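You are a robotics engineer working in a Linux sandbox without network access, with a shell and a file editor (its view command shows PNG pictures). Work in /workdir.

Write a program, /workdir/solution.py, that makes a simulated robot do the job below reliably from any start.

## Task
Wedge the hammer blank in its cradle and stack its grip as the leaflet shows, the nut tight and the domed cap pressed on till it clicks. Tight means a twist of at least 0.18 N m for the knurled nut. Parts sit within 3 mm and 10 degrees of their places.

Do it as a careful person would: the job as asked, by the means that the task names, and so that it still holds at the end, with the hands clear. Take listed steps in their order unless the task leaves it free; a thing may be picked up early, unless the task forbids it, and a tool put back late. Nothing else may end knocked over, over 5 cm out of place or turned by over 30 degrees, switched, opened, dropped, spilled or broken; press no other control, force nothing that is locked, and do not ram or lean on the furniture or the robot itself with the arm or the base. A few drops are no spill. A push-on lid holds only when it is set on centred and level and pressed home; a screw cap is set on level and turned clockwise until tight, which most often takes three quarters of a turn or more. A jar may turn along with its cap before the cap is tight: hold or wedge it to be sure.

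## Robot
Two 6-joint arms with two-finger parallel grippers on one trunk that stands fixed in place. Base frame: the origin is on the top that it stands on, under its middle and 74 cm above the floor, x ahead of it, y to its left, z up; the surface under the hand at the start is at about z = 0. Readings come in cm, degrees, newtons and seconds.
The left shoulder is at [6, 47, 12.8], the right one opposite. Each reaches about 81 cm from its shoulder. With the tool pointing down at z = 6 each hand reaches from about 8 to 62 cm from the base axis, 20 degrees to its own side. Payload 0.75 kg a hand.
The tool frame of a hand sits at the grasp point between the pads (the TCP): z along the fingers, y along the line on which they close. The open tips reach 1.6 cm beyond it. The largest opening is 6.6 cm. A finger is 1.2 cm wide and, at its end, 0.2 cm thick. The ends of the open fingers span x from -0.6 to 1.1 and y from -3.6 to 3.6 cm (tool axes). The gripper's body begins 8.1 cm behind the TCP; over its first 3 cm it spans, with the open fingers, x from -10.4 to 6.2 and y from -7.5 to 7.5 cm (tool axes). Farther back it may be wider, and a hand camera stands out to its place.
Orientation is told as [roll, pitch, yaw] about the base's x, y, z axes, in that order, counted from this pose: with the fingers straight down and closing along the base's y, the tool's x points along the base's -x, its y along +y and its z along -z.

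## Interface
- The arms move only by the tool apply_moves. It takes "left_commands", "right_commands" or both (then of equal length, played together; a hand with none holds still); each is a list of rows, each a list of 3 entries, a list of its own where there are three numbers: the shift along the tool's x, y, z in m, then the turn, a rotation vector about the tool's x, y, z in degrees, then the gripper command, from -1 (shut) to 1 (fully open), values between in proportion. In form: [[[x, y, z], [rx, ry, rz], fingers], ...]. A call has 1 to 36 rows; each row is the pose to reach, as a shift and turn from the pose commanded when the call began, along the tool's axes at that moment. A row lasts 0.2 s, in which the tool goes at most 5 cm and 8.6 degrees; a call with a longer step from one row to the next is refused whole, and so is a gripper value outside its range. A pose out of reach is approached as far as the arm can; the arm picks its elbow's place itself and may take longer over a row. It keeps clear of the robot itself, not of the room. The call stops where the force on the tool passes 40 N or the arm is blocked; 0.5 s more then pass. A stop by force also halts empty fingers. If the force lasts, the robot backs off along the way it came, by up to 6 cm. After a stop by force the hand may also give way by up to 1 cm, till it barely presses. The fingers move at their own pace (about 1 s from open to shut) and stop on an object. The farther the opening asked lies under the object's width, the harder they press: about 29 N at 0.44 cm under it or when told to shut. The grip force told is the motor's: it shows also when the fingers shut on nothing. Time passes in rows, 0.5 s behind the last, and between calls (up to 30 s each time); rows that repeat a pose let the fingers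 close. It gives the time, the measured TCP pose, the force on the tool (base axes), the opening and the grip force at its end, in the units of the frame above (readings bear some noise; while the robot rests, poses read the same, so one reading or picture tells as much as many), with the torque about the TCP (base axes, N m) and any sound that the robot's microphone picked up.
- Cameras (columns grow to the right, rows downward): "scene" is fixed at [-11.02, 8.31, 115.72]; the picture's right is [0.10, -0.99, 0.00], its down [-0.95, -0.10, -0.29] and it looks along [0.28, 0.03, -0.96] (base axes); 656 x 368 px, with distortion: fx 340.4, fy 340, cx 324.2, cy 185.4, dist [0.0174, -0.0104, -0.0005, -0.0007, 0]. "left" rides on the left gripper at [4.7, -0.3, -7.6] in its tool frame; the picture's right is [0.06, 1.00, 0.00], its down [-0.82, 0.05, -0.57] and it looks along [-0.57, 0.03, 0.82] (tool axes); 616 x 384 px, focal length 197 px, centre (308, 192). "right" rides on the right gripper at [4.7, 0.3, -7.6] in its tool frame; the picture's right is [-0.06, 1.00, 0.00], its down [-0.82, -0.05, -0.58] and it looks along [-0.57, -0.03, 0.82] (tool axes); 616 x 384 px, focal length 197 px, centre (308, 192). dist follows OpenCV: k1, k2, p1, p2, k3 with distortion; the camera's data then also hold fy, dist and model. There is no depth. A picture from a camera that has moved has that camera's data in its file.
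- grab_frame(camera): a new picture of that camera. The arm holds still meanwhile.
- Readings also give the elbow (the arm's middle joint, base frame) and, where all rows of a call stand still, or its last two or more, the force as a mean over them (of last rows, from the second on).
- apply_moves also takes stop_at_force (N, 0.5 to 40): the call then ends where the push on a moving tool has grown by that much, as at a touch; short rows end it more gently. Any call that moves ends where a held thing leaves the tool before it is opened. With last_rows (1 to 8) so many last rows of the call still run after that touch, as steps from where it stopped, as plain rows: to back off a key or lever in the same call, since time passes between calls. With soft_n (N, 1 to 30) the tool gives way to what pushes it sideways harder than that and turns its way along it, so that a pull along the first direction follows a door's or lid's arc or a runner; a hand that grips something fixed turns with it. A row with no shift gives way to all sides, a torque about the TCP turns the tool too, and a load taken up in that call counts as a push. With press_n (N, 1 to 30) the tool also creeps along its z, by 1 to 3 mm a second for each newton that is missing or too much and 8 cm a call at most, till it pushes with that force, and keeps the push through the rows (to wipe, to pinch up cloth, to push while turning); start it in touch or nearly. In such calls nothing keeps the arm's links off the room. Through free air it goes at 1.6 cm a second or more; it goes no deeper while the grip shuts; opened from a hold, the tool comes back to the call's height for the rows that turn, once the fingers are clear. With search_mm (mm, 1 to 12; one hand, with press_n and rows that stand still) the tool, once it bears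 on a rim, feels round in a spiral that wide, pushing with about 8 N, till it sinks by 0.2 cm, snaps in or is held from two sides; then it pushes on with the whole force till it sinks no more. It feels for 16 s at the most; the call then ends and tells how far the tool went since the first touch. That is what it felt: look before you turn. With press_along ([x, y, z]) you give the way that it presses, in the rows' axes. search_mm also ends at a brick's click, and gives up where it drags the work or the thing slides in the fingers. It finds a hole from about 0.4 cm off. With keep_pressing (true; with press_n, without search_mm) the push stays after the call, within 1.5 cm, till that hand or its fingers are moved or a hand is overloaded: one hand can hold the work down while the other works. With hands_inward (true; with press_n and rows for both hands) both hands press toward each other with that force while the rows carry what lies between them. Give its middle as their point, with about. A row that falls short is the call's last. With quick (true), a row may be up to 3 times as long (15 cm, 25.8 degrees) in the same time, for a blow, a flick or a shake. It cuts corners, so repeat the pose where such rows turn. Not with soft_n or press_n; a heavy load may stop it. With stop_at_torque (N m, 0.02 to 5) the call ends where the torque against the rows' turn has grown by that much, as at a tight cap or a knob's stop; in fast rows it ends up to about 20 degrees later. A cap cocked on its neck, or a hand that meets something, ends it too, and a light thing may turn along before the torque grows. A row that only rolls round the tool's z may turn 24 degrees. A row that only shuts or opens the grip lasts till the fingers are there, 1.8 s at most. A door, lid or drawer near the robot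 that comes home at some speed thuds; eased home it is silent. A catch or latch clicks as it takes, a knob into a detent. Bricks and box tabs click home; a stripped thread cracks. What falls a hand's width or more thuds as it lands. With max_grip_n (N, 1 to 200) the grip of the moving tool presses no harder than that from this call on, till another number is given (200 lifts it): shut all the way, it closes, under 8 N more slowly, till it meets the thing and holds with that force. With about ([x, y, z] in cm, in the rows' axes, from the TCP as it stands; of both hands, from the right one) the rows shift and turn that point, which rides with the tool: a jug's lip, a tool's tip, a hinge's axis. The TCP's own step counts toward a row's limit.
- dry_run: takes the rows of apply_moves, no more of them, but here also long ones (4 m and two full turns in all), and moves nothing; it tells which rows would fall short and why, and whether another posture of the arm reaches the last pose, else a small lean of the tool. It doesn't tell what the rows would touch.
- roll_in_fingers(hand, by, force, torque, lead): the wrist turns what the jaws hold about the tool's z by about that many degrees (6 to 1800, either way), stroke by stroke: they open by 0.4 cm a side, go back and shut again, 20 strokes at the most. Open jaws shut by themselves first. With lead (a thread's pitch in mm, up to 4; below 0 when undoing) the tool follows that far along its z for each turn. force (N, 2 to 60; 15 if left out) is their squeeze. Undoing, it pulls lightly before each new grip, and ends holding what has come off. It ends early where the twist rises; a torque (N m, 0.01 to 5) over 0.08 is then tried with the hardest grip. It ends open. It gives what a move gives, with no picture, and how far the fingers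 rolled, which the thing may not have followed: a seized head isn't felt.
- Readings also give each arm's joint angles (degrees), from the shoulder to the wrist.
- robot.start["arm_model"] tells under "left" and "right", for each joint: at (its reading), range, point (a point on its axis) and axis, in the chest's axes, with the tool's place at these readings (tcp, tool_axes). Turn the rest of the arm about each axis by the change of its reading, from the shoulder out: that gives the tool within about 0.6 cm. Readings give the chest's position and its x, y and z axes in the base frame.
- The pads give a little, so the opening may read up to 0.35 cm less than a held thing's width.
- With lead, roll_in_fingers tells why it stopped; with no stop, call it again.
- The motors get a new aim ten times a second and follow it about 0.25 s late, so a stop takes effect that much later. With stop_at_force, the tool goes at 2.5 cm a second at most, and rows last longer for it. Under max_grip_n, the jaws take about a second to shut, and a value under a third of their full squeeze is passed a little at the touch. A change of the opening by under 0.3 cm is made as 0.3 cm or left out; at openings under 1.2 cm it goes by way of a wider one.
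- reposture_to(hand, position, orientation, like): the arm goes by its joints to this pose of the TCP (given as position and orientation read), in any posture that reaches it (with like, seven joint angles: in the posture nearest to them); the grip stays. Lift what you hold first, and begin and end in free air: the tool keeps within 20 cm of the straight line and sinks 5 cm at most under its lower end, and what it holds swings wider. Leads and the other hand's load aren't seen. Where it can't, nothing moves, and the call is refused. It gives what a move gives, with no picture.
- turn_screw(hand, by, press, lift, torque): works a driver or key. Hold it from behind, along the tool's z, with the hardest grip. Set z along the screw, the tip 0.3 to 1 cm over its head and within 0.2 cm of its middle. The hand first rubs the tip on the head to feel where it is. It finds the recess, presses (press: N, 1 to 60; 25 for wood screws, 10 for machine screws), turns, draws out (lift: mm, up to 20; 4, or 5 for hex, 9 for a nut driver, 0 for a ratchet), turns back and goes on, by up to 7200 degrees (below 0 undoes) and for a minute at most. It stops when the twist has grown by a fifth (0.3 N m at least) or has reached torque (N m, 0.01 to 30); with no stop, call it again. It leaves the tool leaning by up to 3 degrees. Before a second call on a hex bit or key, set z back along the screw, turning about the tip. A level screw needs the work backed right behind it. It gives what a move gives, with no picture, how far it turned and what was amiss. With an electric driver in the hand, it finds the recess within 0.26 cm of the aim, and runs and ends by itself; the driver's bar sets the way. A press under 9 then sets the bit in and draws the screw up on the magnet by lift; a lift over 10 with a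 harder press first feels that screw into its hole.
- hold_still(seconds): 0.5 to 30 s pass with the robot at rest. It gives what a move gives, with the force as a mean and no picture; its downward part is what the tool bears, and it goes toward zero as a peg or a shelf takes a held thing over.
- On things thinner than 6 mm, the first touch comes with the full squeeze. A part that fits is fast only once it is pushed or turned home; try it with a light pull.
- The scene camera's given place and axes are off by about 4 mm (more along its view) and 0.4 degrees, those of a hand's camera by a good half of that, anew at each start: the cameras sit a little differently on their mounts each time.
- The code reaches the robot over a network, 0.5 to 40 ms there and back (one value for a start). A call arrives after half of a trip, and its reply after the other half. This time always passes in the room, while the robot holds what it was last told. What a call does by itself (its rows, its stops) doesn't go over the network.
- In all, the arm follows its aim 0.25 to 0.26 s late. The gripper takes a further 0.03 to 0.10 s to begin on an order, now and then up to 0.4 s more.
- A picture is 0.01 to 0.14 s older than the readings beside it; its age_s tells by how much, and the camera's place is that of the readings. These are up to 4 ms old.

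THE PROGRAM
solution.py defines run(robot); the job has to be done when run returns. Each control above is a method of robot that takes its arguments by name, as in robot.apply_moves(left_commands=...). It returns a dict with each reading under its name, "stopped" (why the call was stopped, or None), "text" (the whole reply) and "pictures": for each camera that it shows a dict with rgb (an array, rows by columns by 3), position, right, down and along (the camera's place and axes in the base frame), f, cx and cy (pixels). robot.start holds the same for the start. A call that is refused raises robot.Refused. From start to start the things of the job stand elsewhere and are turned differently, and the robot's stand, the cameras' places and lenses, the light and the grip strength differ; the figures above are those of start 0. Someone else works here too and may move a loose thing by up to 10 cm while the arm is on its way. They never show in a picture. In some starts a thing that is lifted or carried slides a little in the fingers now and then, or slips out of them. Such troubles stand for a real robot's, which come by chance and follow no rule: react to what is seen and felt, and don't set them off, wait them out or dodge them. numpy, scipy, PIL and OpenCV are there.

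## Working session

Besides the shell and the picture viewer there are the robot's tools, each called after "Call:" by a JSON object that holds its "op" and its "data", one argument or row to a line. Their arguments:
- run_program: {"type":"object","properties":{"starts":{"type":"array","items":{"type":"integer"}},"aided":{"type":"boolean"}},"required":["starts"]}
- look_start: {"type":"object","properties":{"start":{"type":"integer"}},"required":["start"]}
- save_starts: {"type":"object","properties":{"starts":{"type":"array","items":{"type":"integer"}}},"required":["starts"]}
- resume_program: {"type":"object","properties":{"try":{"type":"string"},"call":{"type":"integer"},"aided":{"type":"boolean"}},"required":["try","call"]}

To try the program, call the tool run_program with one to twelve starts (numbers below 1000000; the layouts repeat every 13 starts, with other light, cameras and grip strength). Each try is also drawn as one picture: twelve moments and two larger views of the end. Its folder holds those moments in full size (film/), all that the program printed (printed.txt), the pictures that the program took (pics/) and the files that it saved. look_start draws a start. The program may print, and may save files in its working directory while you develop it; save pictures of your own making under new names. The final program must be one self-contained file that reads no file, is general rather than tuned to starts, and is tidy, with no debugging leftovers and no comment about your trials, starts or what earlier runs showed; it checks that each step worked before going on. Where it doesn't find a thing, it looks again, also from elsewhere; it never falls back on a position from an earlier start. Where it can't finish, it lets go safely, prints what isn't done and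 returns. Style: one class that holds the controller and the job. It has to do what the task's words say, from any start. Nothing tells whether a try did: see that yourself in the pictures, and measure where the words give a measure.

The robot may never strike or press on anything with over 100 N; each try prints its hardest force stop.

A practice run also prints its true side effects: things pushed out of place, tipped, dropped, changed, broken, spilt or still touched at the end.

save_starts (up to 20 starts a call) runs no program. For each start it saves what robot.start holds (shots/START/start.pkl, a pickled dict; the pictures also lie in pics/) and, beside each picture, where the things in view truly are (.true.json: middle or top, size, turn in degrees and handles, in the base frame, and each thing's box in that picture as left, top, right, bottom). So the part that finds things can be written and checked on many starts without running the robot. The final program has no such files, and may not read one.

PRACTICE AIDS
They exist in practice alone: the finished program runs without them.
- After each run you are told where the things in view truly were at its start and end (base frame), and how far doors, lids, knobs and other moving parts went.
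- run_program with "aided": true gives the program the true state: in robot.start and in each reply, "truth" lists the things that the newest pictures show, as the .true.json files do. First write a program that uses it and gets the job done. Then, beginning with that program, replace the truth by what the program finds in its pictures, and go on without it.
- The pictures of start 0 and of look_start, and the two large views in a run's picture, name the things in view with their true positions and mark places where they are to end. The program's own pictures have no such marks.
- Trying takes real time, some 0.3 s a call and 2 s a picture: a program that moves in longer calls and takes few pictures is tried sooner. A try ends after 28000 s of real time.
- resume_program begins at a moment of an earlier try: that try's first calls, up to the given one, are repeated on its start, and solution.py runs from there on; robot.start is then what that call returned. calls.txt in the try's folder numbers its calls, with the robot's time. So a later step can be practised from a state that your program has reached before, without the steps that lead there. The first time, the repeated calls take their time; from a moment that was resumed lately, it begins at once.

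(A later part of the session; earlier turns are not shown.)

View /workdir/tmp/a.png

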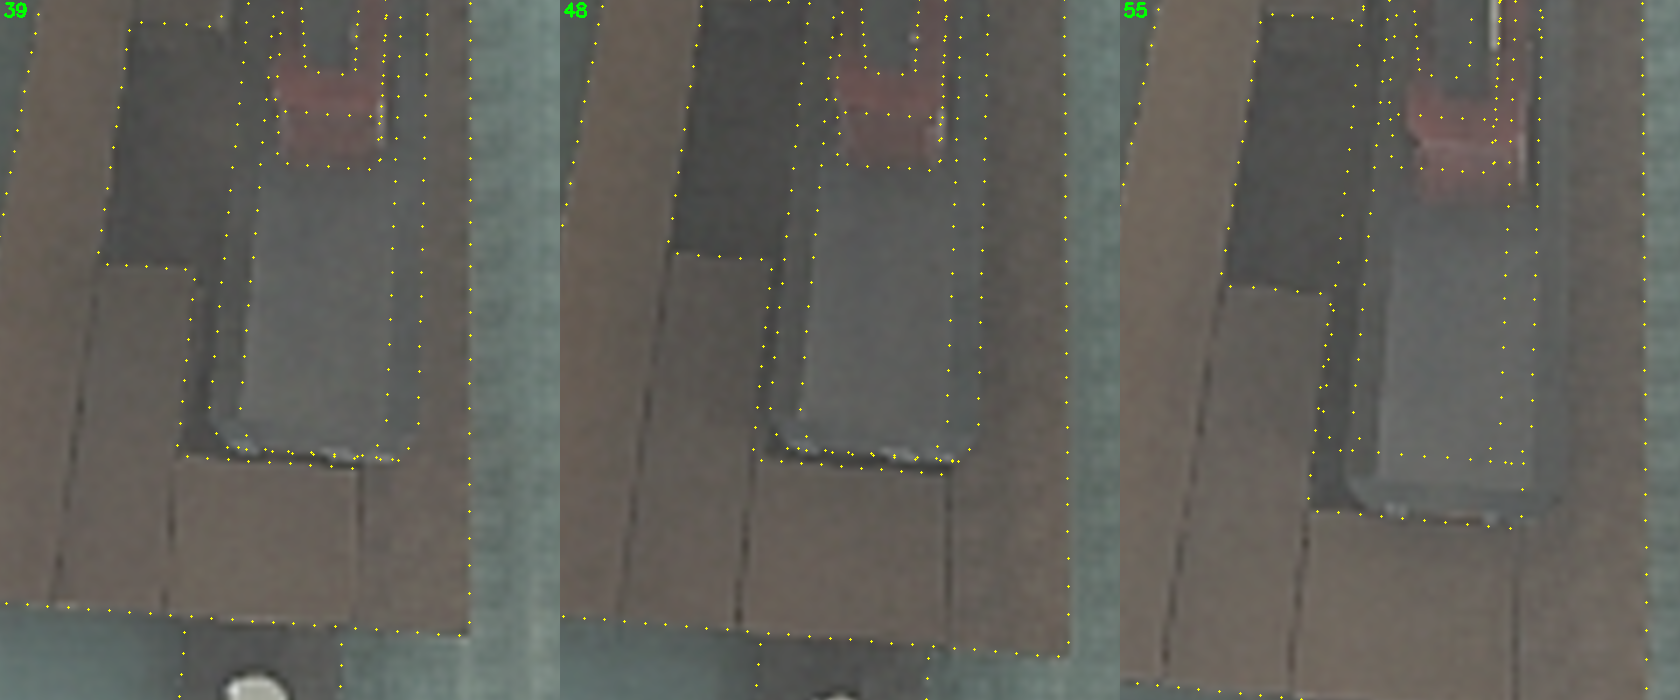

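```bash
cd /workdir && ls -la . dev dev/src runs && wc -l dev/src/*.py && cat dev/src/a_geometry.py
```

```text
.:
total 112
drwxr-xr-x  8 agent agent  4096 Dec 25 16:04 .
drwxr-xr-x 22 root  root   4096 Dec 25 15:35 ..
drwxr-xr-x  3 agent agent  4096 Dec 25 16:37 dev
drwxr-xr-x  2 agent agent  4096 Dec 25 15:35 pics
drwxr-xr-x 15 agent agent  4096 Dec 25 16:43 runs
drwxr-xr-x 15 agent agent  4096 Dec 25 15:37 shots
-rw-r--r--  1 agent agent 81078 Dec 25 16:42 solution.py
drwxr-xr-x  3 agent agent  4096 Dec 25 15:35 start0
drwxr-xr-x  2 agent agent  4096 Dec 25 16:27 tmp

dev:
total 152
drwxr-xr-x 3 agent agent  4096 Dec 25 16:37 .
drwxr-xr-x 8 agent agent  4096 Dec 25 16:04 ..
-rw-r--r-- 1 agent agent  2937 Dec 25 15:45 ba.py
-rw-r--r-- 1 agent agent  3177 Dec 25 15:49 base.py
-rw-r--r-- 1 agent agent    44 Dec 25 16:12 build.sh
-rw-r--r-- 1 agent agent  2626 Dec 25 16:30 devbase.py
-rw-r--r-- 1 agent agent  1193 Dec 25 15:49 e1.py
-rw-r--r-- 1 agent agent  3477 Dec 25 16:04 e2.py
-rw-r--r-- 1 agent agent  1553 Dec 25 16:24 e3.py
-rw-r--r-- 1 agent agent   216 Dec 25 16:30 e4.py
-rw-r--r-- 1 agent agent  1009 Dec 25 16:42 e5.py
-rw-r--r-- 1 agent agent  6119 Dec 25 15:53 geo.py
-rw-r--r-- 1 agent agent  1241 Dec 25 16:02 harness.py
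-rw-r--r-- 1 agent agent   975 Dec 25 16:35 jt.py
-rw-r--r-- 1 agent agent  1190 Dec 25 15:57 kin.py
-rw-r--r-- 1 agent agent   546 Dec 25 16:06 logs.py
-rw-r--r-- 1 agent agent 58175 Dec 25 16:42 main.py
-rw-r--r-- 1 agent agent   364 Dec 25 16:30 mk.sh
-rw-r--r-- 1 agent agent   699 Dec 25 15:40 mont.py
-rw-r--r-- 1 agent agent  1951 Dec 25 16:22 offline.py
-rw-r--r-- 1 agent agent  1297 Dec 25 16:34 pics.py
drwxr-xr-x 2 agent agent  4096 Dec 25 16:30 src
-rw-r--r-- 1 agent agent  1397 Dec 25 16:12 viz.py

dev/src:
total 80
drwxr-xr-x 2 agent agent  4096 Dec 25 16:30 .
drwxr-xr-x 3 agent agent  4096 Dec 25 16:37 ..
-rw-r--r-- 1 agent agent 14039 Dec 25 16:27 a_geometry.py
-rw-r--r-- 1 agent agent  4834 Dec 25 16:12 b_pictures.py
-rw-r--r-- 1 agent agent 11617 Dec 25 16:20 c_filter.py
-rw-r--r-- 1 agent agent  3335 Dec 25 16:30 d_finding.py
-rw-r--r-- 1 agent agent 11206 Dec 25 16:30 e_motion.py
-rw-r--r-- 1 agent agent  5790 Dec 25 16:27 f_plan.py
-rw-r--r-- 1 agent agent  2919 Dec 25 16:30 g_handle.py
-rw-r--r-- 1 agent agent  4435 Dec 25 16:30 h_job.py

runs:
total 60
drwxr-xr-x 15 agent agent 4096 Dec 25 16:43 .
drwxr-xr-x  8 agent agent 4096 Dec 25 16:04 ..
drwxr-xr-x  4 agent agent 4096 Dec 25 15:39 002_start0
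drwxr-xr-x  4 agent agent 4096 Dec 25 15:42 003_start0
drwxr-xr-x  4 agent agent 4096 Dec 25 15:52 004_start0
drwxr-xr-x  4 agent agent 4096 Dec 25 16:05 006_start0
drwxr-xr-x  4 agent agent 4096 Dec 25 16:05 006_start10
drwxr-xr-x  4 agent agent 4096 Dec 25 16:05 006_start4
drwxr-xr-x  4 agent agent 4096 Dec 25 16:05 006_start6
drwxr-xr-x  4 agent agent 4096 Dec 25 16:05 006_start8
drwxr-xr-x  4 agent agent 4096 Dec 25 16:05 006_start9
drwxr-xr-x  4 agent agent 4096 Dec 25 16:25 007_start0
drwxr-xr-x  4 agent agent 4096 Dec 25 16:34 008_start0
drwxr-xr-x  4 agent agent 4096 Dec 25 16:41 009_start0
drwxr-xr-x  4 agent agent 4096 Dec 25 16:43 010_start0
  313 dev/src/a_geometry.py
   84 dev/src/b_pictures.py
  237 dev/src/c_filter.py
   54 dev/src/d_finding.py
  192 dev/src/e_motion.py
   90 dev/src/f_plan.py
   59 dev/src/g_handle.py
   91 dev/src/h_job.py
 1120 total
"""Wedge the hammer blank in its cradle, stack its grip, tighten the nut and press the cap on.

Lengths are in cm and angles in radians unless said otherwise; poses are 4 x 4 matrices.
Every picture refines one Kalman filter that holds the errors of both arms and the poses of the things.
"""
from itertools import product
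from types import SimpleNamespace

import cv2
import numpy as np
from scipy.optimize import linear_sum_assignment
from scipy.sparse.csgraph import dijkstra
from scipy.spatial.transform import Rotation

DEG = np.pi / 180
HANDS = ("left", "right")
SIDE = {"left": 1, "right": -1}


# ---------------------------------------------------------------- poses

def pose(place=(0, 0, 0), turn=None, yaw=0.0):
    T = np.eye(4)
    T[:3, :3] = about_z(yaw) if turn is None else turn
    T[:3, 3] = place
    return T


def about_z(angle):
    c, s, o = np.cos(angle), np.sin(angle), np.zeros(np.shape(angle))
    return np.stack([c, -s, o, s, c, o, o, o, o + 1], -1).reshape(o.shape + (3, 3))


def about_y(angle):
    c, s, o = np.cos(angle), np.sin(angle), np.zeros(np.shape(angle))
    return np.stack([c, o, s, o, o + 1, o, -s, o, c], -1).reshape(o.shape + (3, 3))


def inverse(T):
    return pose(-T[:3, :3].T @ T[:3, 3], T[:3, :3].T)


def apply(T, points):
    """Points carried by a pose, or by each of a stack of poses."""
    return np.asarray(points) @ np.swapaxes(T[..., :3, :3], -1, -2) + (T[:3, 3] if T.ndim == 2 else T[:, None, :3, 3])


def nudge(x):
    """The pose of a shift and a rotation vector."""
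    return pose(x[:3], cv2.Rodrigues(np.array(x[3:], float))[0])


def offset(A, B):
    """The shift and rotation vector that lead from pose A to pose B, in the axes of A."""
    T = inverse(A) @ B
    return np.r_[T[:3, 3], Rotation.from_matrix(T[:3, :3]).as_rotvec()]


def shifted(T, shift):
    return pose(T[:3, 3] + shift, T[:3, :3])


def raised(T, height):
    return shifted(T, (0, 0, height))


def between(A, B, share):
    step = offset(A, B)
    return A @ nudge(step * share)


def heading(T):
    return np.arctan2(T[1, 0], T[0, 0])


def aim(place, yaw, tilt=0.0):
    """A tool pose: fingers down and tilted toward yaw, the camera behind them (degrees)."""
    return pose(place, about_z(yaw * DEG) @ about_y(np.pi - tilt * DEG))


# ---------------------------------------------------------------- arms

SHOULDER = {hand: np.array([6, 47 * SIDE[hand], 12.8]) for hand in HANDS}
UPPER_ARM, ELBOW_CRANK, FOREARM, WRIST_TO_TCP = 30.0, 5.95, 30.0, 20.0
LOWEST, HIGHEST = np.array([[-150, -70, 24, -160, 12, -168], [150, 66, 159, 160, 120, 168]]) * DEG
SAG = np.array([0, -0.63, -0.55, 0, 0, 0]) * DEG                    # how far a joint's aim leads it at rest,
PLAY = np.array([0.32, 0.37, 0.55, 0.19, 0.18, 0.41]) * DEG         # and how much farther before it moves


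def forward(hand, joints):
    """Tool pose and the corners of the arm (crank, elbow, wrist) for one posture or a stack of them."""
    q = np.moveaxis(np.asarray(joints), -1, 0)
    R = about_z(q[0]) @ about_y(q[1])
    crank = SHOULDER[hand] + UPPER_ARM * R[..., 2]
    elbow = crank + ELBOW_CRANK * R[..., 0]
    R = R @ about_y(q[2])
    wrist = elbow + FOREARM * R[..., 2]
    R = R @ about_z(q[3]) @ about_y(q[4]) @ about_z(q[5])
    T = np.zeros(R.shape[:-2] + (4, 4))
    T[..., :3, :3], T[..., :3, 3], T[..., 3, 3] = R, wrist + WRIST_TO_TCP * R[..., 2], 1
    return T, (crank, elbow, wrist)


def backward(hand, T):
    """The elbow-up posture that reaches a tool pose; a pose out of reach gives a straight elbow."""
    x, y, z = T[:3, 3] - WRIST_TO_TCP * T[:3, 2] - SHOULDER[hand]
    upper, crank = np.hypot(UPPER_ARM, ELBOW_CRANK), np.arctan2(ELBOW_CRANK, UPPER_ARM)
    bend = np.arccos(np.clip((x * x + y * y + z * z - upper ** 2 - FOREARM ** 2) / (2 * upper * FOREARM), -1, 1))
    waist = np.arctan2(y, x)
    shoulder = np.arctan2(np.hypot(x, y), z) - np.arctan2(FOREARM * np.sin(bend), upper + FOREARM * np.cos(bend)) - crank
    M = (about_z(waist) @ about_y(shoulder + bend + crank)).T @ T[:3, :3]
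    return np.array([waist, shoulder, bend + crank, np.arctan2(M[1, 2], M[0, 2]),
                     np.arccos(np.clip(M[2, 2], -1, 1)), np.arctan2(M[2, 1], -M[2, 0])])


# ---------------------------------------------------------------- shapes

def box(x0, x1, y0, y1, z):
    return np.array([[x1, y0, z], [x1, y1, z], [x0, y1, z], [x0, y0, z]], float)


def rectangle(length, width, z):
    return box(-length / 2, length / 2, -width / 2, width / 2, z)


def oval(length, width, z, corners=32):
    t = np.arange(corners) * 2 * np.pi / corners
    return np.c_[length / 2 * np.cos(t), width / 2 * np.sin(t), np.full(corners, z)]


def solid(low, high, smooth=False, hide=""):
    """The convex body between two outlines.

    An edge is its two ends, the normals of its two faces, and whether it shows only as a silhouette;
    hide names the edges that never show: those of the low or the high outline, or the side ones.
    """
    low2, high2 = np.roll(low, -1, 0), np.roll(high, -1, 0)
    end = np.cross(low[1] - low[0], low[2] - low[1])
    normals = np.r_[np.cross(low2 + high2 - low - high, high + high2 - low - low2), [end, end]]
    on_face, corners = np.r_[low, low[:1], high[:1]], np.r_[low, high]
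    normals *= (np.sign(((on_face - corners.mean(0)) * normals).sum(1)) / np.linalg.norm(normals, axis=1))[:, None]
    sides, zero = normals[:-2], np.zeros((len(low), 1))
    edges = {"low": np.c_[low, low2, sides, zero + normals[-2], zero],
             "high": np.c_[high, high2, sides, zero + normals[-1], zero],
             "side": np.c_[low, high, sides, np.roll(sides, 1, 0), zero + smooth]}
    return SimpleNamespace(normals=normals, depths=(normals * on_face).sum(1), corners=corners,
                           frame=np.concatenate(list(edges.values())),
                           edges=[rows for name, rows in edges.items() if name not in hide])


def along_edges(edges, counts):
    """Evenly spread points on edges, and the direction of the edge at each."""
    index = np.repeat(np.arange(len(edges)), counts)
    share = (np.arange(len(index)) - np.repeat(np.cumsum(counts) - counts, counts) + 0.5) / counts[index]
    step = edges[index, 3:6] - edges[index, :3]
    return edges[index, :3] + step * share[:, None], step


def shape(*solids, lines=(), spacing=0.6):
    """A thing made of convex bodies, with lines on its level faces and a cloud of points for clearance checks."""
    edges = [rows for part in solids for rows in part.edges]
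    edges += [np.c_[line[:-1], line[1:], np.tile([0, 0, 1, 0, 0, 1, 0], (len(line) - 1, 1))] for line in lines]
    frame = np.concatenate([part.frame for part in solids])
    counts = np.floor(np.linalg.norm(frame[:, 3:6] - frame[:, :3], axis=1) / spacing).astype(int)
    corners = np.concatenate([part.corners for part in solids])
    cloud = np.r_[corners, along_edges(frame, counts)[0]]
    cloud = cloud[np.sort(np.unique(np.round(cloud / spacing * 1.3), axis=0, return_index=True)[1])]
    middle = (corners.min(0) + corners.max(0)) / 2
    return SimpleNamespace(solids=solids, edges=np.concatenate(edges), corners=corners, cloud=cloud, middle=middle,
                           size=np.ptp(corners, axis=0), radius=np.linalg.norm(corners - middle, axis=1).max())


def loop(outline):
    return np.r_[outline, outline[:1]]


def ring(length, width, height, hole=None):
    hole = rectangle(1.2, 0.7, height) if hole is None else hole
    return shape(solid(oval(length, width, 0), oval(length, width, height), True), lines=[loop(hole)])


def head_section(x, side):
    a, b = side / 2, side / 2 - 0.4
    return np.array([[x, y, 1.3 + z] for y, z in ((a, -b), (a, b), (b, a), (-b, a), (-a, b), (-a, -b), (-b, -a), (b, -a))])


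def card(width):
    """A standing card, with its origin in the middle of its front foot and x toward its back."""
    return shape(solid(box(0, 19.3, -width / 2, width / 2, 0), box(9.5, 9.8, -width / 2, width / 2, 26.5)), spacing=1.2)


def cradle():
    """The bolted block, with its origin under the pocket and y toward the wedge's notch."""
    top = 2.77
    pocket = [(4.33, -1.38), (4.33, 1.38), (1.88, 1.38), (1.88, 2.95), (-1.88, 2.95), (-1.88, 1.38), (-4.33, 1.38), (-4.33, -1.38)]
    tab = np.array([[6.18, -1.22, 0.1], [8.43, -1.22, 0.1], [8.43, 1.22, 0.1], [6.18, 1.22, 0.1]])
    return shape(solid(box(-6.18, 6.18, -2.97, 4.58, 0), box(-6.18, 6.18, -2.97, 4.58, top)),
                 lines=[loop(np.c_[pocket, np.full(8, top)]), tab, tab * [-1, 1, 1]])


def blank():
    return shape(solid(head_section(-4, 2.6), head_section(4, 2.6), hide="low high"),
                 *(solid(head_section(4 * end, 2.6), head_section(4.25 * end, 2.2), hide="low") for end in (-1, 1)),
                 solid(rectangle(2.15, 1.38, 2.6), rectangle(1.68, 1.25, 4.05), hide="high"),
                 solid(rectangle(1.68, 1.25, 4.05), rectangle(2.0, 1.25, SHOULDER_Z), hide="low"),
                 solid(rectangle(1.09, 0.58, SHOULDER_Z), rectangle(1.09, 0.58, TANG_Z), True, hide="high"),
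                 solid(rectangle(1.09, 0.58, TANG_Z), rectangle(0.59, 0.58, TANG_Z + 0.5), True, hide="low high"),
                 solid(oval(0.59, 0.59, TANG_Z + 0.5, 12), oval(0.59, 0.59, STUD_Z, 12), True, hide="low"))


SHOULDER_Z, TANG_Z, STUD_Z = 5.5, 15.8, 18.75        # on the blank: the grip's seat, the flat tang's end, the stud's tip
SHAPES = {
    "cradle": cradle(),
    "blank": blank(),
    "leaflet": card(42),
    "chart": card(20),
    "wedge": shape(solid(rectangle(3.6, 1.4, 0.3), rectangle(3.6, 1.6, 4.6), hide="low"),
                   solid(rectangle(3.36, 1.14, 0), rectangle(3.6, 1.4, 0.3), hide="high side")),
    "guard": ring(4.0, 3.0, 0.8),
    "horn": ring(3.2, 2.6, 1.0),
    "fiber": ring(3.2, 2.6, 0.8),
    "leather": ring(3.45, 2.73, 1.1),
    "bone": ring(3.6, 2.95, 1.2),
    "pommel": ring(4.0, 3.2, 1.0),
    "nut": ring(2.64, 2.64, 1.2, oval(0.72, 0.72, 1.2, 16)),
    "cap": shape(solid(oval(1.6, 1.6, 0, 20), oval(1.6, 1.6, 1.0, 20), True, hide="high"),
                 solid(oval(1.6, 1.6, 1.0, 20), oval(0.68, 0.68, 1.6, 20), True, hide="low")),
}
GRIP = ("guard", "horn", "fiber", "leather", "leather", "bone", "leather", "leather", "fiber", "horn", "pommel")
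SMALL_PARTS = ("wedge", *GRIP, "nut", "cap")
KINDS = tuple(dict.fromkeys(SMALL_PARTS))
ROUND = ("nut", "cap")
CARDS = ("leaflet", "chart")

OPEN = 6.6


def fingers(opening):
    """The two fingers in the tool frame."""
    def section(side, x0, x1, y0, y1, z):
        return box(x0, x1, *sorted(side * (opening / 2 + np.array([y0, y1]))), z)
    parts = []
    for side in (-1, 1):
        parts += [solid(section(side, -0.6, 0.6, 0, 0.25, 1.6), section(side, -2.2, 2.3, 0.2, 2.4, -5.6)),
                  solid(section(side, 1.0, 2.5, 0.35, 2.2, -4.2), section(side, -2.2, 3.1, 0.35, 2.5, -5.1)),
                  solid(section(side, -2.2, 3.1, 0.35, 2.5, -5.1), section(side, -2.2, 3.1, 0.35, 2.5, -8.1))]
    return parts


def block(x0, x1, half, z0, z1):
    return solid(box(x0, x1, -half, half, z0), box(x0, x1, -half, half, z1))


# The gripper behind its fingers: the rail, the housing, the camera and the motor.
BODY = shape(block(-2.5, 3.1, 7.5, -8.1, -11), block(-10.4, 0, 2.3, -8.5, -12.5), block(0, 6.2, 1.5, -7.4, -10.5),
             block(-3.5, 3.5, 3.5, -10.5, -17), spacing=1.3)
FINGER = shape(*fingers(0)[3:], spacing=0.7)


def depth_in(parts, points):
    """How far points lie outside the nearest of some convex bodies; below zero inside."""
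    return np.min([(points @ part.normals.T - part.depths).max(-1) for part in parts], axis=0)


def hidden(parts, eye, points, grow=-0.03):
    """Whether convex bodies stand between an eye and each of the points."""
    out = np.zeros(len(points), bool)
    for part in parts:
        near = points @ part.normals.T - part.depths - grow
        far = eye @ part.normals.T - part.depths - grow
        cross = near / np.where(near == far, 1e-9, near - far)
        enters = np.where((near > 0) & (far <= 0), cross, 0).max(1)
        leaves = np.where((near <= 0) & (far > 0), cross, 1).min(1)
        out |= (enters < leaves) & ~((near > 0) & (far > 0)).any(1)
    return out


# ---------------------------------------------------------------- grasps

FLOOR_Z, NOTCH_Y = 0.4, 2.12            # in the cradle: the pocket's floor and the middle of the wedge
RELEASE = 0.7                           # how much wider than a thing the fingers open to let it go


def same_poses(kind, T):
    """The poses that cannot be told from this one."""
    return [T @ pose(yaw=yaw * DEG) for yaw in range(0, 360, 15 if kind in ROUND else 180)]


def grasps(kind, T, loose=False):
    """Ways to hold a thing, as tool poses in its frame; loose ones will do only to set it down elsewhere."""
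    size, ways = SHAPES[kind].size, []

    def add(x, z, yaw, tilt, width, strain, rise):
        ways.append(SimpleNamespace(pose=aim((x, 0, z), yaw, tilt) @ pose((0, 0, -1.1)), width=width,
                                    opening=width + 1.6, strain=strain, rise=rise))

    if kind == "blank":
        for tilt in (-15, 0, 15, 30):
            add(0, 13.8, 0, tilt, 0.58, abs(tilt) / 40, 6.5)
    elif kind == "wedge":
        for tilt in (-55, -50, -45, -40, -30, -15, 0, 15, 30, 40, 45, 50, 55, 60):
            add(0, 3.7, 90, tilt, 3.6, abs(tilt) / 150, 4)
            for x in (0, 1.2, 1.5):
                add(-x * np.sign(tilt), 3.7, 0, tilt, 1.56, abs(tilt) / 150 + x / 10, 4)
    else:
        tilts = (-35, -25, -12, 0, 12, 25, 35) if loose else {"nut": (0,), "cap": (0, 10, 20)}.get(kind, (-20, -10, 0, 10, 20, 30))
        for tilt, yaw in product(tilts, (0, -25, 25, -60, 60, 90) if loose and kind not in ROUND else (0,)):
            z = 0.15 + 0.5 * np.cos(tilt * DEG) + 0.6 * abs(np.sin(tilt * DEG))
            width = np.hypot(size[0] * np.sin(yaw * DEG), size[1] * np.cos(yaw * DEG))
            add(0, z, yaw, tilt, width, abs(tilt - (0 if kind in ROUND else 12)) / 50 + abs(yaw) / 150, 3.5)
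    return ways
```

```bash
cd /workdir && cat dev/src/b_pictures.py dev/src/c_filter.py
```

```text
# ---------------------------------------------------------------- pictures

CELL, MAP_CORNER, MAP_SHAPE = 0.15, np.array([-12.0, -60.0]), (400, 800)     # the bench seen from above: rows x, columns y
MAP_X, MAP_Y = np.indices(MAP_SHAPE, np.float32) * CELL + MAP_CORNER.astype(np.float32)[:, None, None]


def project(lens, points):
    return points[..., :2] / np.maximum(points[..., 2:], 0.3) * lens[0] + lens[1:]


def pixels(image, where):
    """The image's values at an array of (column, row) places."""
    where = where.astype(np.float32)
    return cv2.remap(image, where[..., 0], where[..., 1], cv2.INTER_LINEAR, borderMode=cv2.BORDER_REPLICATE)


def outline_points(model, seen, lens, step=3.0):
    """Points on the edges of a model that a camera sees, every few pixels, and the edges' directions."""
    eye, edges = inverse(seen)[:3, 3], model.edges
    first, second = (((eye - edges[:, :3]) * edges[:, k:k + 3]).sum(1) for k in (6, 9))
    shows = np.where(edges[:, 12] > 0, first * second < 0, (first > 0) | (second > 0))
    length = np.linalg.norm(project(lens, apply(seen, edges[:, :3])) - project(lens, apply(seen, edges[:, 3:6])), axis=1)
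    points, directions = along_edges(edges, np.where(shows, np.clip(np.round(length / step), 1, 60), 0).astype(int))
    free = ~hidden(model.solids, eye, points) & (apply(seen, points)[:, 2] > 2)
    return points[free], directions[free]


def edge_lines(seen, lens, points, directions):
    """Where edge points lie in the picture, their normals, and how a nudge of the model moves them along these."""
    inside = apply(seen, points)
    where = project(lens, inside)
    tangent = project(lens, inside + 1e-3 * directions @ seen[:3, :3].T) - where
    normal = tangent[:, ::-1] * [1, -1] / (np.linalg.norm(tangent, axis=1, keepdims=True) + 1e-12)
    slope = np.c_[normal, -(normal * inside[:, :2]).sum(1) / inside[:, 2]] * lens[0] / inside[:, 2:] @ seen[:3, :3]
    return where, normal, np.c_[slope, np.cross(points, slope)]


def edge_profiles(view, where, normal, reach):
    """Edge strength along each normal at half-pixel steps; 1 stands for a plain edge."""
    steps = np.arange(-reach - 1, reach + 1.01, 0.5)
    line = where[:, None] + normal[:, None] * steps[:, None]
    tangent = (normal[:, ::-1] * [1, -1])[:, None]
    colour = sum(pixels(view.smooth, line + k * tangent) for k in (-1.2, 0, 1.2)) / 3
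    level = np.linalg.norm(colour[:, 1:-1], axis=2).mean(1, keepdims=True)
    return steps[1:-1], np.linalg.norm(colour[:, 2:] - colour[:, :-2], axis=2) / (2.5 + 0.02 * level)


def nearest_edges(view, where, normal, reach):
    """The distance to the likeliest edge along each normal, and its strength."""
    steps, strength = edge_profiles(view, where, normal, reach)
    peak = (strength[:, 1:-1] >= strength[:, :-2]) & (strength[:, 1:-1] > strength[:, 2:])
    merit = np.sqrt(strength[:, 1:-1]) * peak * np.exp(-0.5 * (steps[1:-1] / (0.8 * reach)) ** 2)
    k, i = merit.argmax(1) + 1, np.arange(len(where))
    a, b, c = strength[i, k - 1], strength[i, k], strength[i, k + 1]
    found = merit.max(1) > 0
    return found * (steps[k] + 0.25 * (a - c) / np.minimum(a - 2 * b + c, -1e-6)), found * b


def tones(rgb):
    """Red against cyan, green against blue and lightness, on log scales: shadows change only the last."""
    image = cv2.GaussianBlur(rgb.astype(np.float32), (0, 0), 0.8)
    r, g, b = np.moveaxis(np.log(np.maximum(image - 0.8 * np.percentile(image[::4, ::4], 1) + 5, 4)), 2, 0)
    return np.dstack([r - (g + b) / 2, g - b, (r + g + b) / 3]).astype(np.float32)


def best_rectangle(inside, outside, length, width, allowed, yaws):
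    """The level pose at which a rectangle best covers one map, with a rim around it on another, and its merit."""
    shrink, rim = 2, 1.2
    inside, outside, allowed = (cv2.resize(m.astype(np.float32), None, fx=1 / shrink, fy=1 / shrink,
                                           interpolation=cv2.INTER_AREA) for m in (inside, outside, allowed))
    half = int(np.hypot(length / 2 + rim, width / 2 + rim) / CELL / shrink) + 1
    x, y = np.mgrid[-half:half + 1, -half:half + 1] * CELL * shrink
    best = (-np.inf, None)
    for yaw in yaws:
        out = np.maximum(abs(x * np.cos(yaw) + y * np.sin(yaw)) - length / 2, abs(y * np.cos(yaw) - x * np.sin(yaw)) - width / 2)
        merit = sum(cv2.filter2D(image, -1, (kernel / kernel.sum()).astype(np.float32), borderType=cv2.BORDER_CONSTANT)
                    for image, kernel in ((inside, (out < 0) & (out > -2.5)), (outside, (out > 0.2) & (out < rim)))) / 2
        merit[allowed < 0.5] = -1
        cell = np.unravel_index(merit.argmax(), merit.shape)
        if merit[cell] > best[0]:
            best = (float(merit[cell]), pose((*(MAP_CORNER + (np.array(cell) * shrink + (shrink - 1) / 2) * CELL), 0), yaw=yaw))
    return best


# ---------------------------------------------------------------- the job

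# Expected errors of an arm's readings: joint zeros, the place of its base, the mount of its camera.
ARM_DOUBT = np.r_[np.array([0.5, 0.5, 0.6, 2.5, 2.5, 2.5]) * DEG, 0.5, 0.5, 0.3, np.full(3, 0.3 * DEG),
                  np.full(3, 0.15), np.full(3, 0.25 * DEG)]
ARM_DRIFT = np.r_[np.array([0.02, 0.02, 0.03, 0.05, 0.05, 0.05]) * DEG, np.full(3, 0.015), np.zeros(9)]


def doubt(x, y, z, roll, pitch, yaw):
    """Standard deviations of a pose, from cm and degrees."""
    return np.array([x, y, z, roll * DEG, pitch * DEG, yaw * DEG])


def lying(shift, yaw):
    """The doubt of a thing that rests on the bench."""
    return doubt(shift, shift, 0.005, 0.05, 0.05, yaw)


HOME = {hand: aim((27, 37 * SIDE[hand], 29), -15 * SIDE[hand]) for hand in HANDS}


class Setback(Exception):
    """A step did not work out."""


def eased(rows):
    """Shares of a way, row by row, that start and end gently and gain at most 1 / rows in a row."""
    count = int(np.ceil(rows + min(rows, 2))) or 1
    steps = np.minimum(np.minimum(np.arange(count), np.arange(count)[::-1]) + 1, 3)
    return np.cumsum(steps) / steps.sum()


def shortest_way(nodes, passable):
    """Indices of the shortest chain from node 0 to node 1; only the links of promising chains are tested."""
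    lengths = np.linalg.norm(nodes[:, None] - nodes, axis=2) + 8
    tested = {}
    while len(tested) < 150:
        before = dijkstra(lengths, indices=0, return_predecessors=True)[1]
        if before[1] < 0:
            break
        way = [1]
        while way[0] != 0:
            way.insert(0, before[way[0]])
        for link in zip(way, way[1:]):
            if link not in tested:
                tested[link] = passable(*link)
            if not tested[link]:
                lengths[link] = np.inf
                break
        else:
            return way
    return None


class HammerJob:
    def __init__(self, robot):
        self.robot = robot
        self.reply = robot.start
        self.random = np.random.default_rng(0)
        self.errors = {hand: np.zeros(18) for hand in HANDS}
        self.covariance = np.diag(np.tile(ARM_DOUBT ** 2, 2))
        self.mount = {hand: inverse(self.read_pose(hand)) @ self.told_camera(robot.start["pictures"][hand]) for hand in HANDS}
        self.last_look = {hand: self.joints(hand) for hand in HANDS}
        self.things = []
        self.setup_motion()

    # ------------------------------------------------------------ where the hands truly are

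    def read_pose(self, hand):
        turn = Rotation.from_euler("xyz", self.reply[hand + "_orientation"], degrees=True).as_matrix()
        return pose(self.reply[hand + "_position"], turn @ about_y(np.pi))

    @staticmethod
    def told_camera(picture):
        axes = np.c_[picture["right"], picture["down"], picture["along"]]
        return pose(picture["position"], Rotation.from_matrix(axes).as_matrix())

    def joints(self, hand):
        return backward(hand, self.read_pose(hand))

    def opening(self, hand):
        return self.reply[hand + "_grip_width"]

    @staticmethod
    def base_error(hand, errors):
        return pose(SHOULDER[hand]) @ nudge(errors[6:12]) @ pose(-SHOULDER[hand])

    def tool(self, hand, joints=None, errors=None):
        """The true tool pose at these joint readings."""
        joints = self.joints(hand) if joints is None else joints
        errors = self.errors[hand] if errors is None else errors
        return self.base_error(hand, errors) @ forward(hand, joints + errors[:6])[0]

    def posture(self, hand, T):
        """The joint readings at which the tool truly has this pose."""
        return backward(hand, inverse(self.base_error(hand, self.errors[hand])) @ T) - self.errors[hand][:6]

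    def camera_on_tool(self, hand, errors=None):
        return self.mount[hand] @ nudge((self.errors[hand] if errors is None else errors)[12:])

    def camera(self, view, errors=None):
        return self.tool(view.hand, view.joints, errors) @ self.camera_on_tool(view.hand, errors)

    # ------------------------------------------------------------ where the things are

    def add_thing(self, kind, T, spread):
        thing = SimpleNamespace(kind=kind, pose=T, holder=None, built=False, slot=len(self.covariance),
                                votes=np.zeros(len(KINDS)), sightings=0)
        self.covariance = np.pad(self.covariance, (0, 6))
        self.things.append(thing)
        self.put(thing, T, spread)
        return thing

    def put(self, thing, T, spread, holder=None):
        """Start afresh with a thing's pose: in the base frame, or in the tool frame of the hand that holds it."""
        thing.pose, thing.holder = T, holder
        own = slice(thing.slot, thing.slot + 6)
        self.covariance[own], self.covariance[:, own] = 0, 0
        self.loosen(thing, spread)

    def loosen(self, thing, spread):
        own = np.arange(thing.slot, thing.slot + 6)
        self.covariance[own, own] += spread ** 2

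    def where(self, thing):
        return thing.pose if thing.holder is None else self.tool(thing.holder) @ thing.pose

    def the(self, kind):
        return next((thing for thing in self.things if thing.kind == kind), None)

    def seen_pose(self, view, thing, errors=None):
        """A thing's pose in the frame of a view's camera."""
        if thing.holder == view.hand:
            return inverse(self.camera_on_tool(view.hand, errors)) @ thing.pose
        return inverse(self.camera(view, errors)) @ self.where(thing)

    def look(self, hand):
        picture = self.robot.grab_frame(camera=hand)["pictures"][hand]
        joints = backward(hand, self.told_camera(picture) @ inverse(self.mount[hand]))
        own = np.arange(18) + 18 * HANDS.index(hand)
        self.covariance[own, own] += ARM_DRIFT ** 2 * min(1, abs(joints - self.last_look[hand]).max() / (30 * DEG))
        self.last_look[hand] = joints
        rgb = np.ascontiguousarray(picture["rgb"])
        return SimpleNamespace(hand=hand, joints=joints, rgb=rgb, smooth=cv2.GaussianBlur(rgb.astype(np.float32), (0, 0), 0.6),
                               lens=np.array([picture["f"], picture["cx"] - 0.5, picture["cy"] - 0.5]),
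                               fingers=fingers(self.opening(hand)), bench=None)

    def visible_edges(self, view, thing, seen):
        """Edge points of a thing that neither the fingers nor other things hide."""
        points, directions = outline_points(SHAPES[thing.kind], seen, view.lens)
        inside = apply(seen, points)
        where = project(view.lens, inside)
        on_tool = self.camera_on_tool(view.hand)
        free = (where > 4).all(1) & (where < np.array(view.rgb.shape[1::-1]) - 5).all(1)
        free &= ~hidden(view.fingers, on_tool[:3, 3], apply(on_tool, inside), 0.1)
        to_camera = inverse(self.camera(view))
        for other in self.things:
            if other is not thing and free.any():
                to_other = inverse(to_camera @ self.where(other))
                free[free] = ~hidden(SHAPES[other.kind].solids, to_other[:3, 3], apply(to_other, inside[free]))
        return points[free], directions[free]

    def rough_fit(self, view, points, directions, seen, spread):
        """Of many nudges drawn from the spread, the one that lays the most edge points on edges."""
        where, normal, slopes = edge_lines(seen, view.lens, points, directions)
        reach = int(np.clip(3 * np.sqrt(((slopes @ spread) * slopes).sum(1).max()), 3, 30))
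        steps, strength = edge_profiles(view, where, normal, reach)
        merit = np.tanh(strength / 2.5)
        root, best, index = np.linalg.cholesky(spread), np.zeros(6), np.arange(len(points))
        for scale in (1.3, 0.6, 0.3, 0.15):
            draws = best + np.r_[np.zeros((1, 6)), scale * self.random.standard_normal((500, 6))]
            column = np.clip(np.round((draws @ root.T @ slopes.T - steps[0]) * 2).astype(int), 0, len(steps) - 1)
            best = draws[(merit[index, column].mean(1) - 0.004 * (draws ** 2).sum(1)).argmax()]
        return root @ best

    def fit(self, view, thing, expected, spread):
        """Lay a thing's edges on the picture's, starting from a pose and its covariance."""
        seen, weight = expected, np.linalg.inv(spread)
        for stage, reach in enumerate((0, 4, 3, 2, 2)):
            if stage in (0, 1, 3):
                points, directions = self.visible_edges(view, thing, seen)
                if len(points) < 12:
                    return None
            if stage == 0:
                seen = seen @ nudge(self.rough_fit(view, points, directions, seen, spread))
                continue
            where, normal, slopes = edge_lines(seen, view.lens, points, directions)
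            gap, strength = nearest_edges(view, where, normal, reach)
            trust = np.clip(strength - 0.4, 0, 1)
            trust *= min(1, 40 / (trust.sum() + 1e-9)) / 0.45 ** 2
            moved, step = offset(expected, seen), np.zeros(6)
            for _ in range(4):
                w = trust / (1 + ((gap - slopes @ step) / (0.25 * reach)) ** 2)
                sharpness = weight + slopes.T @ (slopes * w[:, None])
                step = np.linalg.solve(sharpness, slopes.T @ (w * gap) - weight @ moved)
            seen = seen @ nudge(step)
        moved = offset(expected, seen)
        match = np.clip(strength - 0.4, 0, 1) * np.exp(-0.5 * ((gap - slopes @ step) / 0.7) ** 2)
        return SimpleNamespace(seen=seen, moved=moved, spread=np.linalg.inv(sharpness), match=match.mean(),
                               count=len(points), surprise=moved @ weight @ moved)

    def expectation(self, view, thing):
        """A thing's pose in the camera, its slope with respect to the filter's state, and its covariance."""
        expected, errors = self.seen_pose(view, thing), self.errors[view.hand]
        slope = np.zeros((6, len(self.covariance)))
        slope[:, thing.slot:thing.slot + 6] = np.eye(6)
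        for k, step in enumerate(np.eye(18) * 1e-4):
            slope[:, 18 * HANDS.index(view.hand) + k] = offset(expected, self.seen_pose(view, thing, errors + step)) / 1e-4
        ray = SHAPES[thing.kind].middle - inverse(expected)[:3, 3]
        spread = slope @ self.covariance @ slope.T + np.diag(doubt(0.01, 0.01, 0.01, 0.1, 0.1, 0.1) ** 2)
        spread[:3, :3] += 0.001 ** 2 * (ray @ ray) * np.eye(3) + (0.03 / SHAPES[thing.kind].size.max()) ** 2 * np.outer(ray, ray)
        return expected, slope, spread

    def observe(self, view, thing, least=0.4):
        """Correct the filter by a thing's edges; False where the picture does not show it as expected."""
        if apply(self.seen_pose(view, thing), SHAPES[thing.kind].middle)[2] < 3:
            return False
        expected, slope, spread = self.expectation(view, thing)
        found = self.fit(view, thing, expected, spread)
        self.note_fit(view, thing, found)
        if found is None or found.match < least or found.surprise > 30:
            return False
        gain = self.covariance @ slope.T @ np.linalg.inv(spread)
        self.correct(gain @ found.moved)
        self.covariance -= gain @ (spread - found.spread) @ gain.T
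        self.covariance = (self.covariance + self.covariance.T) / 2
        return True

    def correct(self, change):
        for k, hand in enumerate(HANDS):
            self.errors[hand] = self.errors[hand] + change[18 * k:18 * k + 18]
        for other in self.things:
            other.pose = other.pose @ nudge(change[other.slot:other.slot + 6])

    def note_fit(self, view, thing, found):
        pass
```

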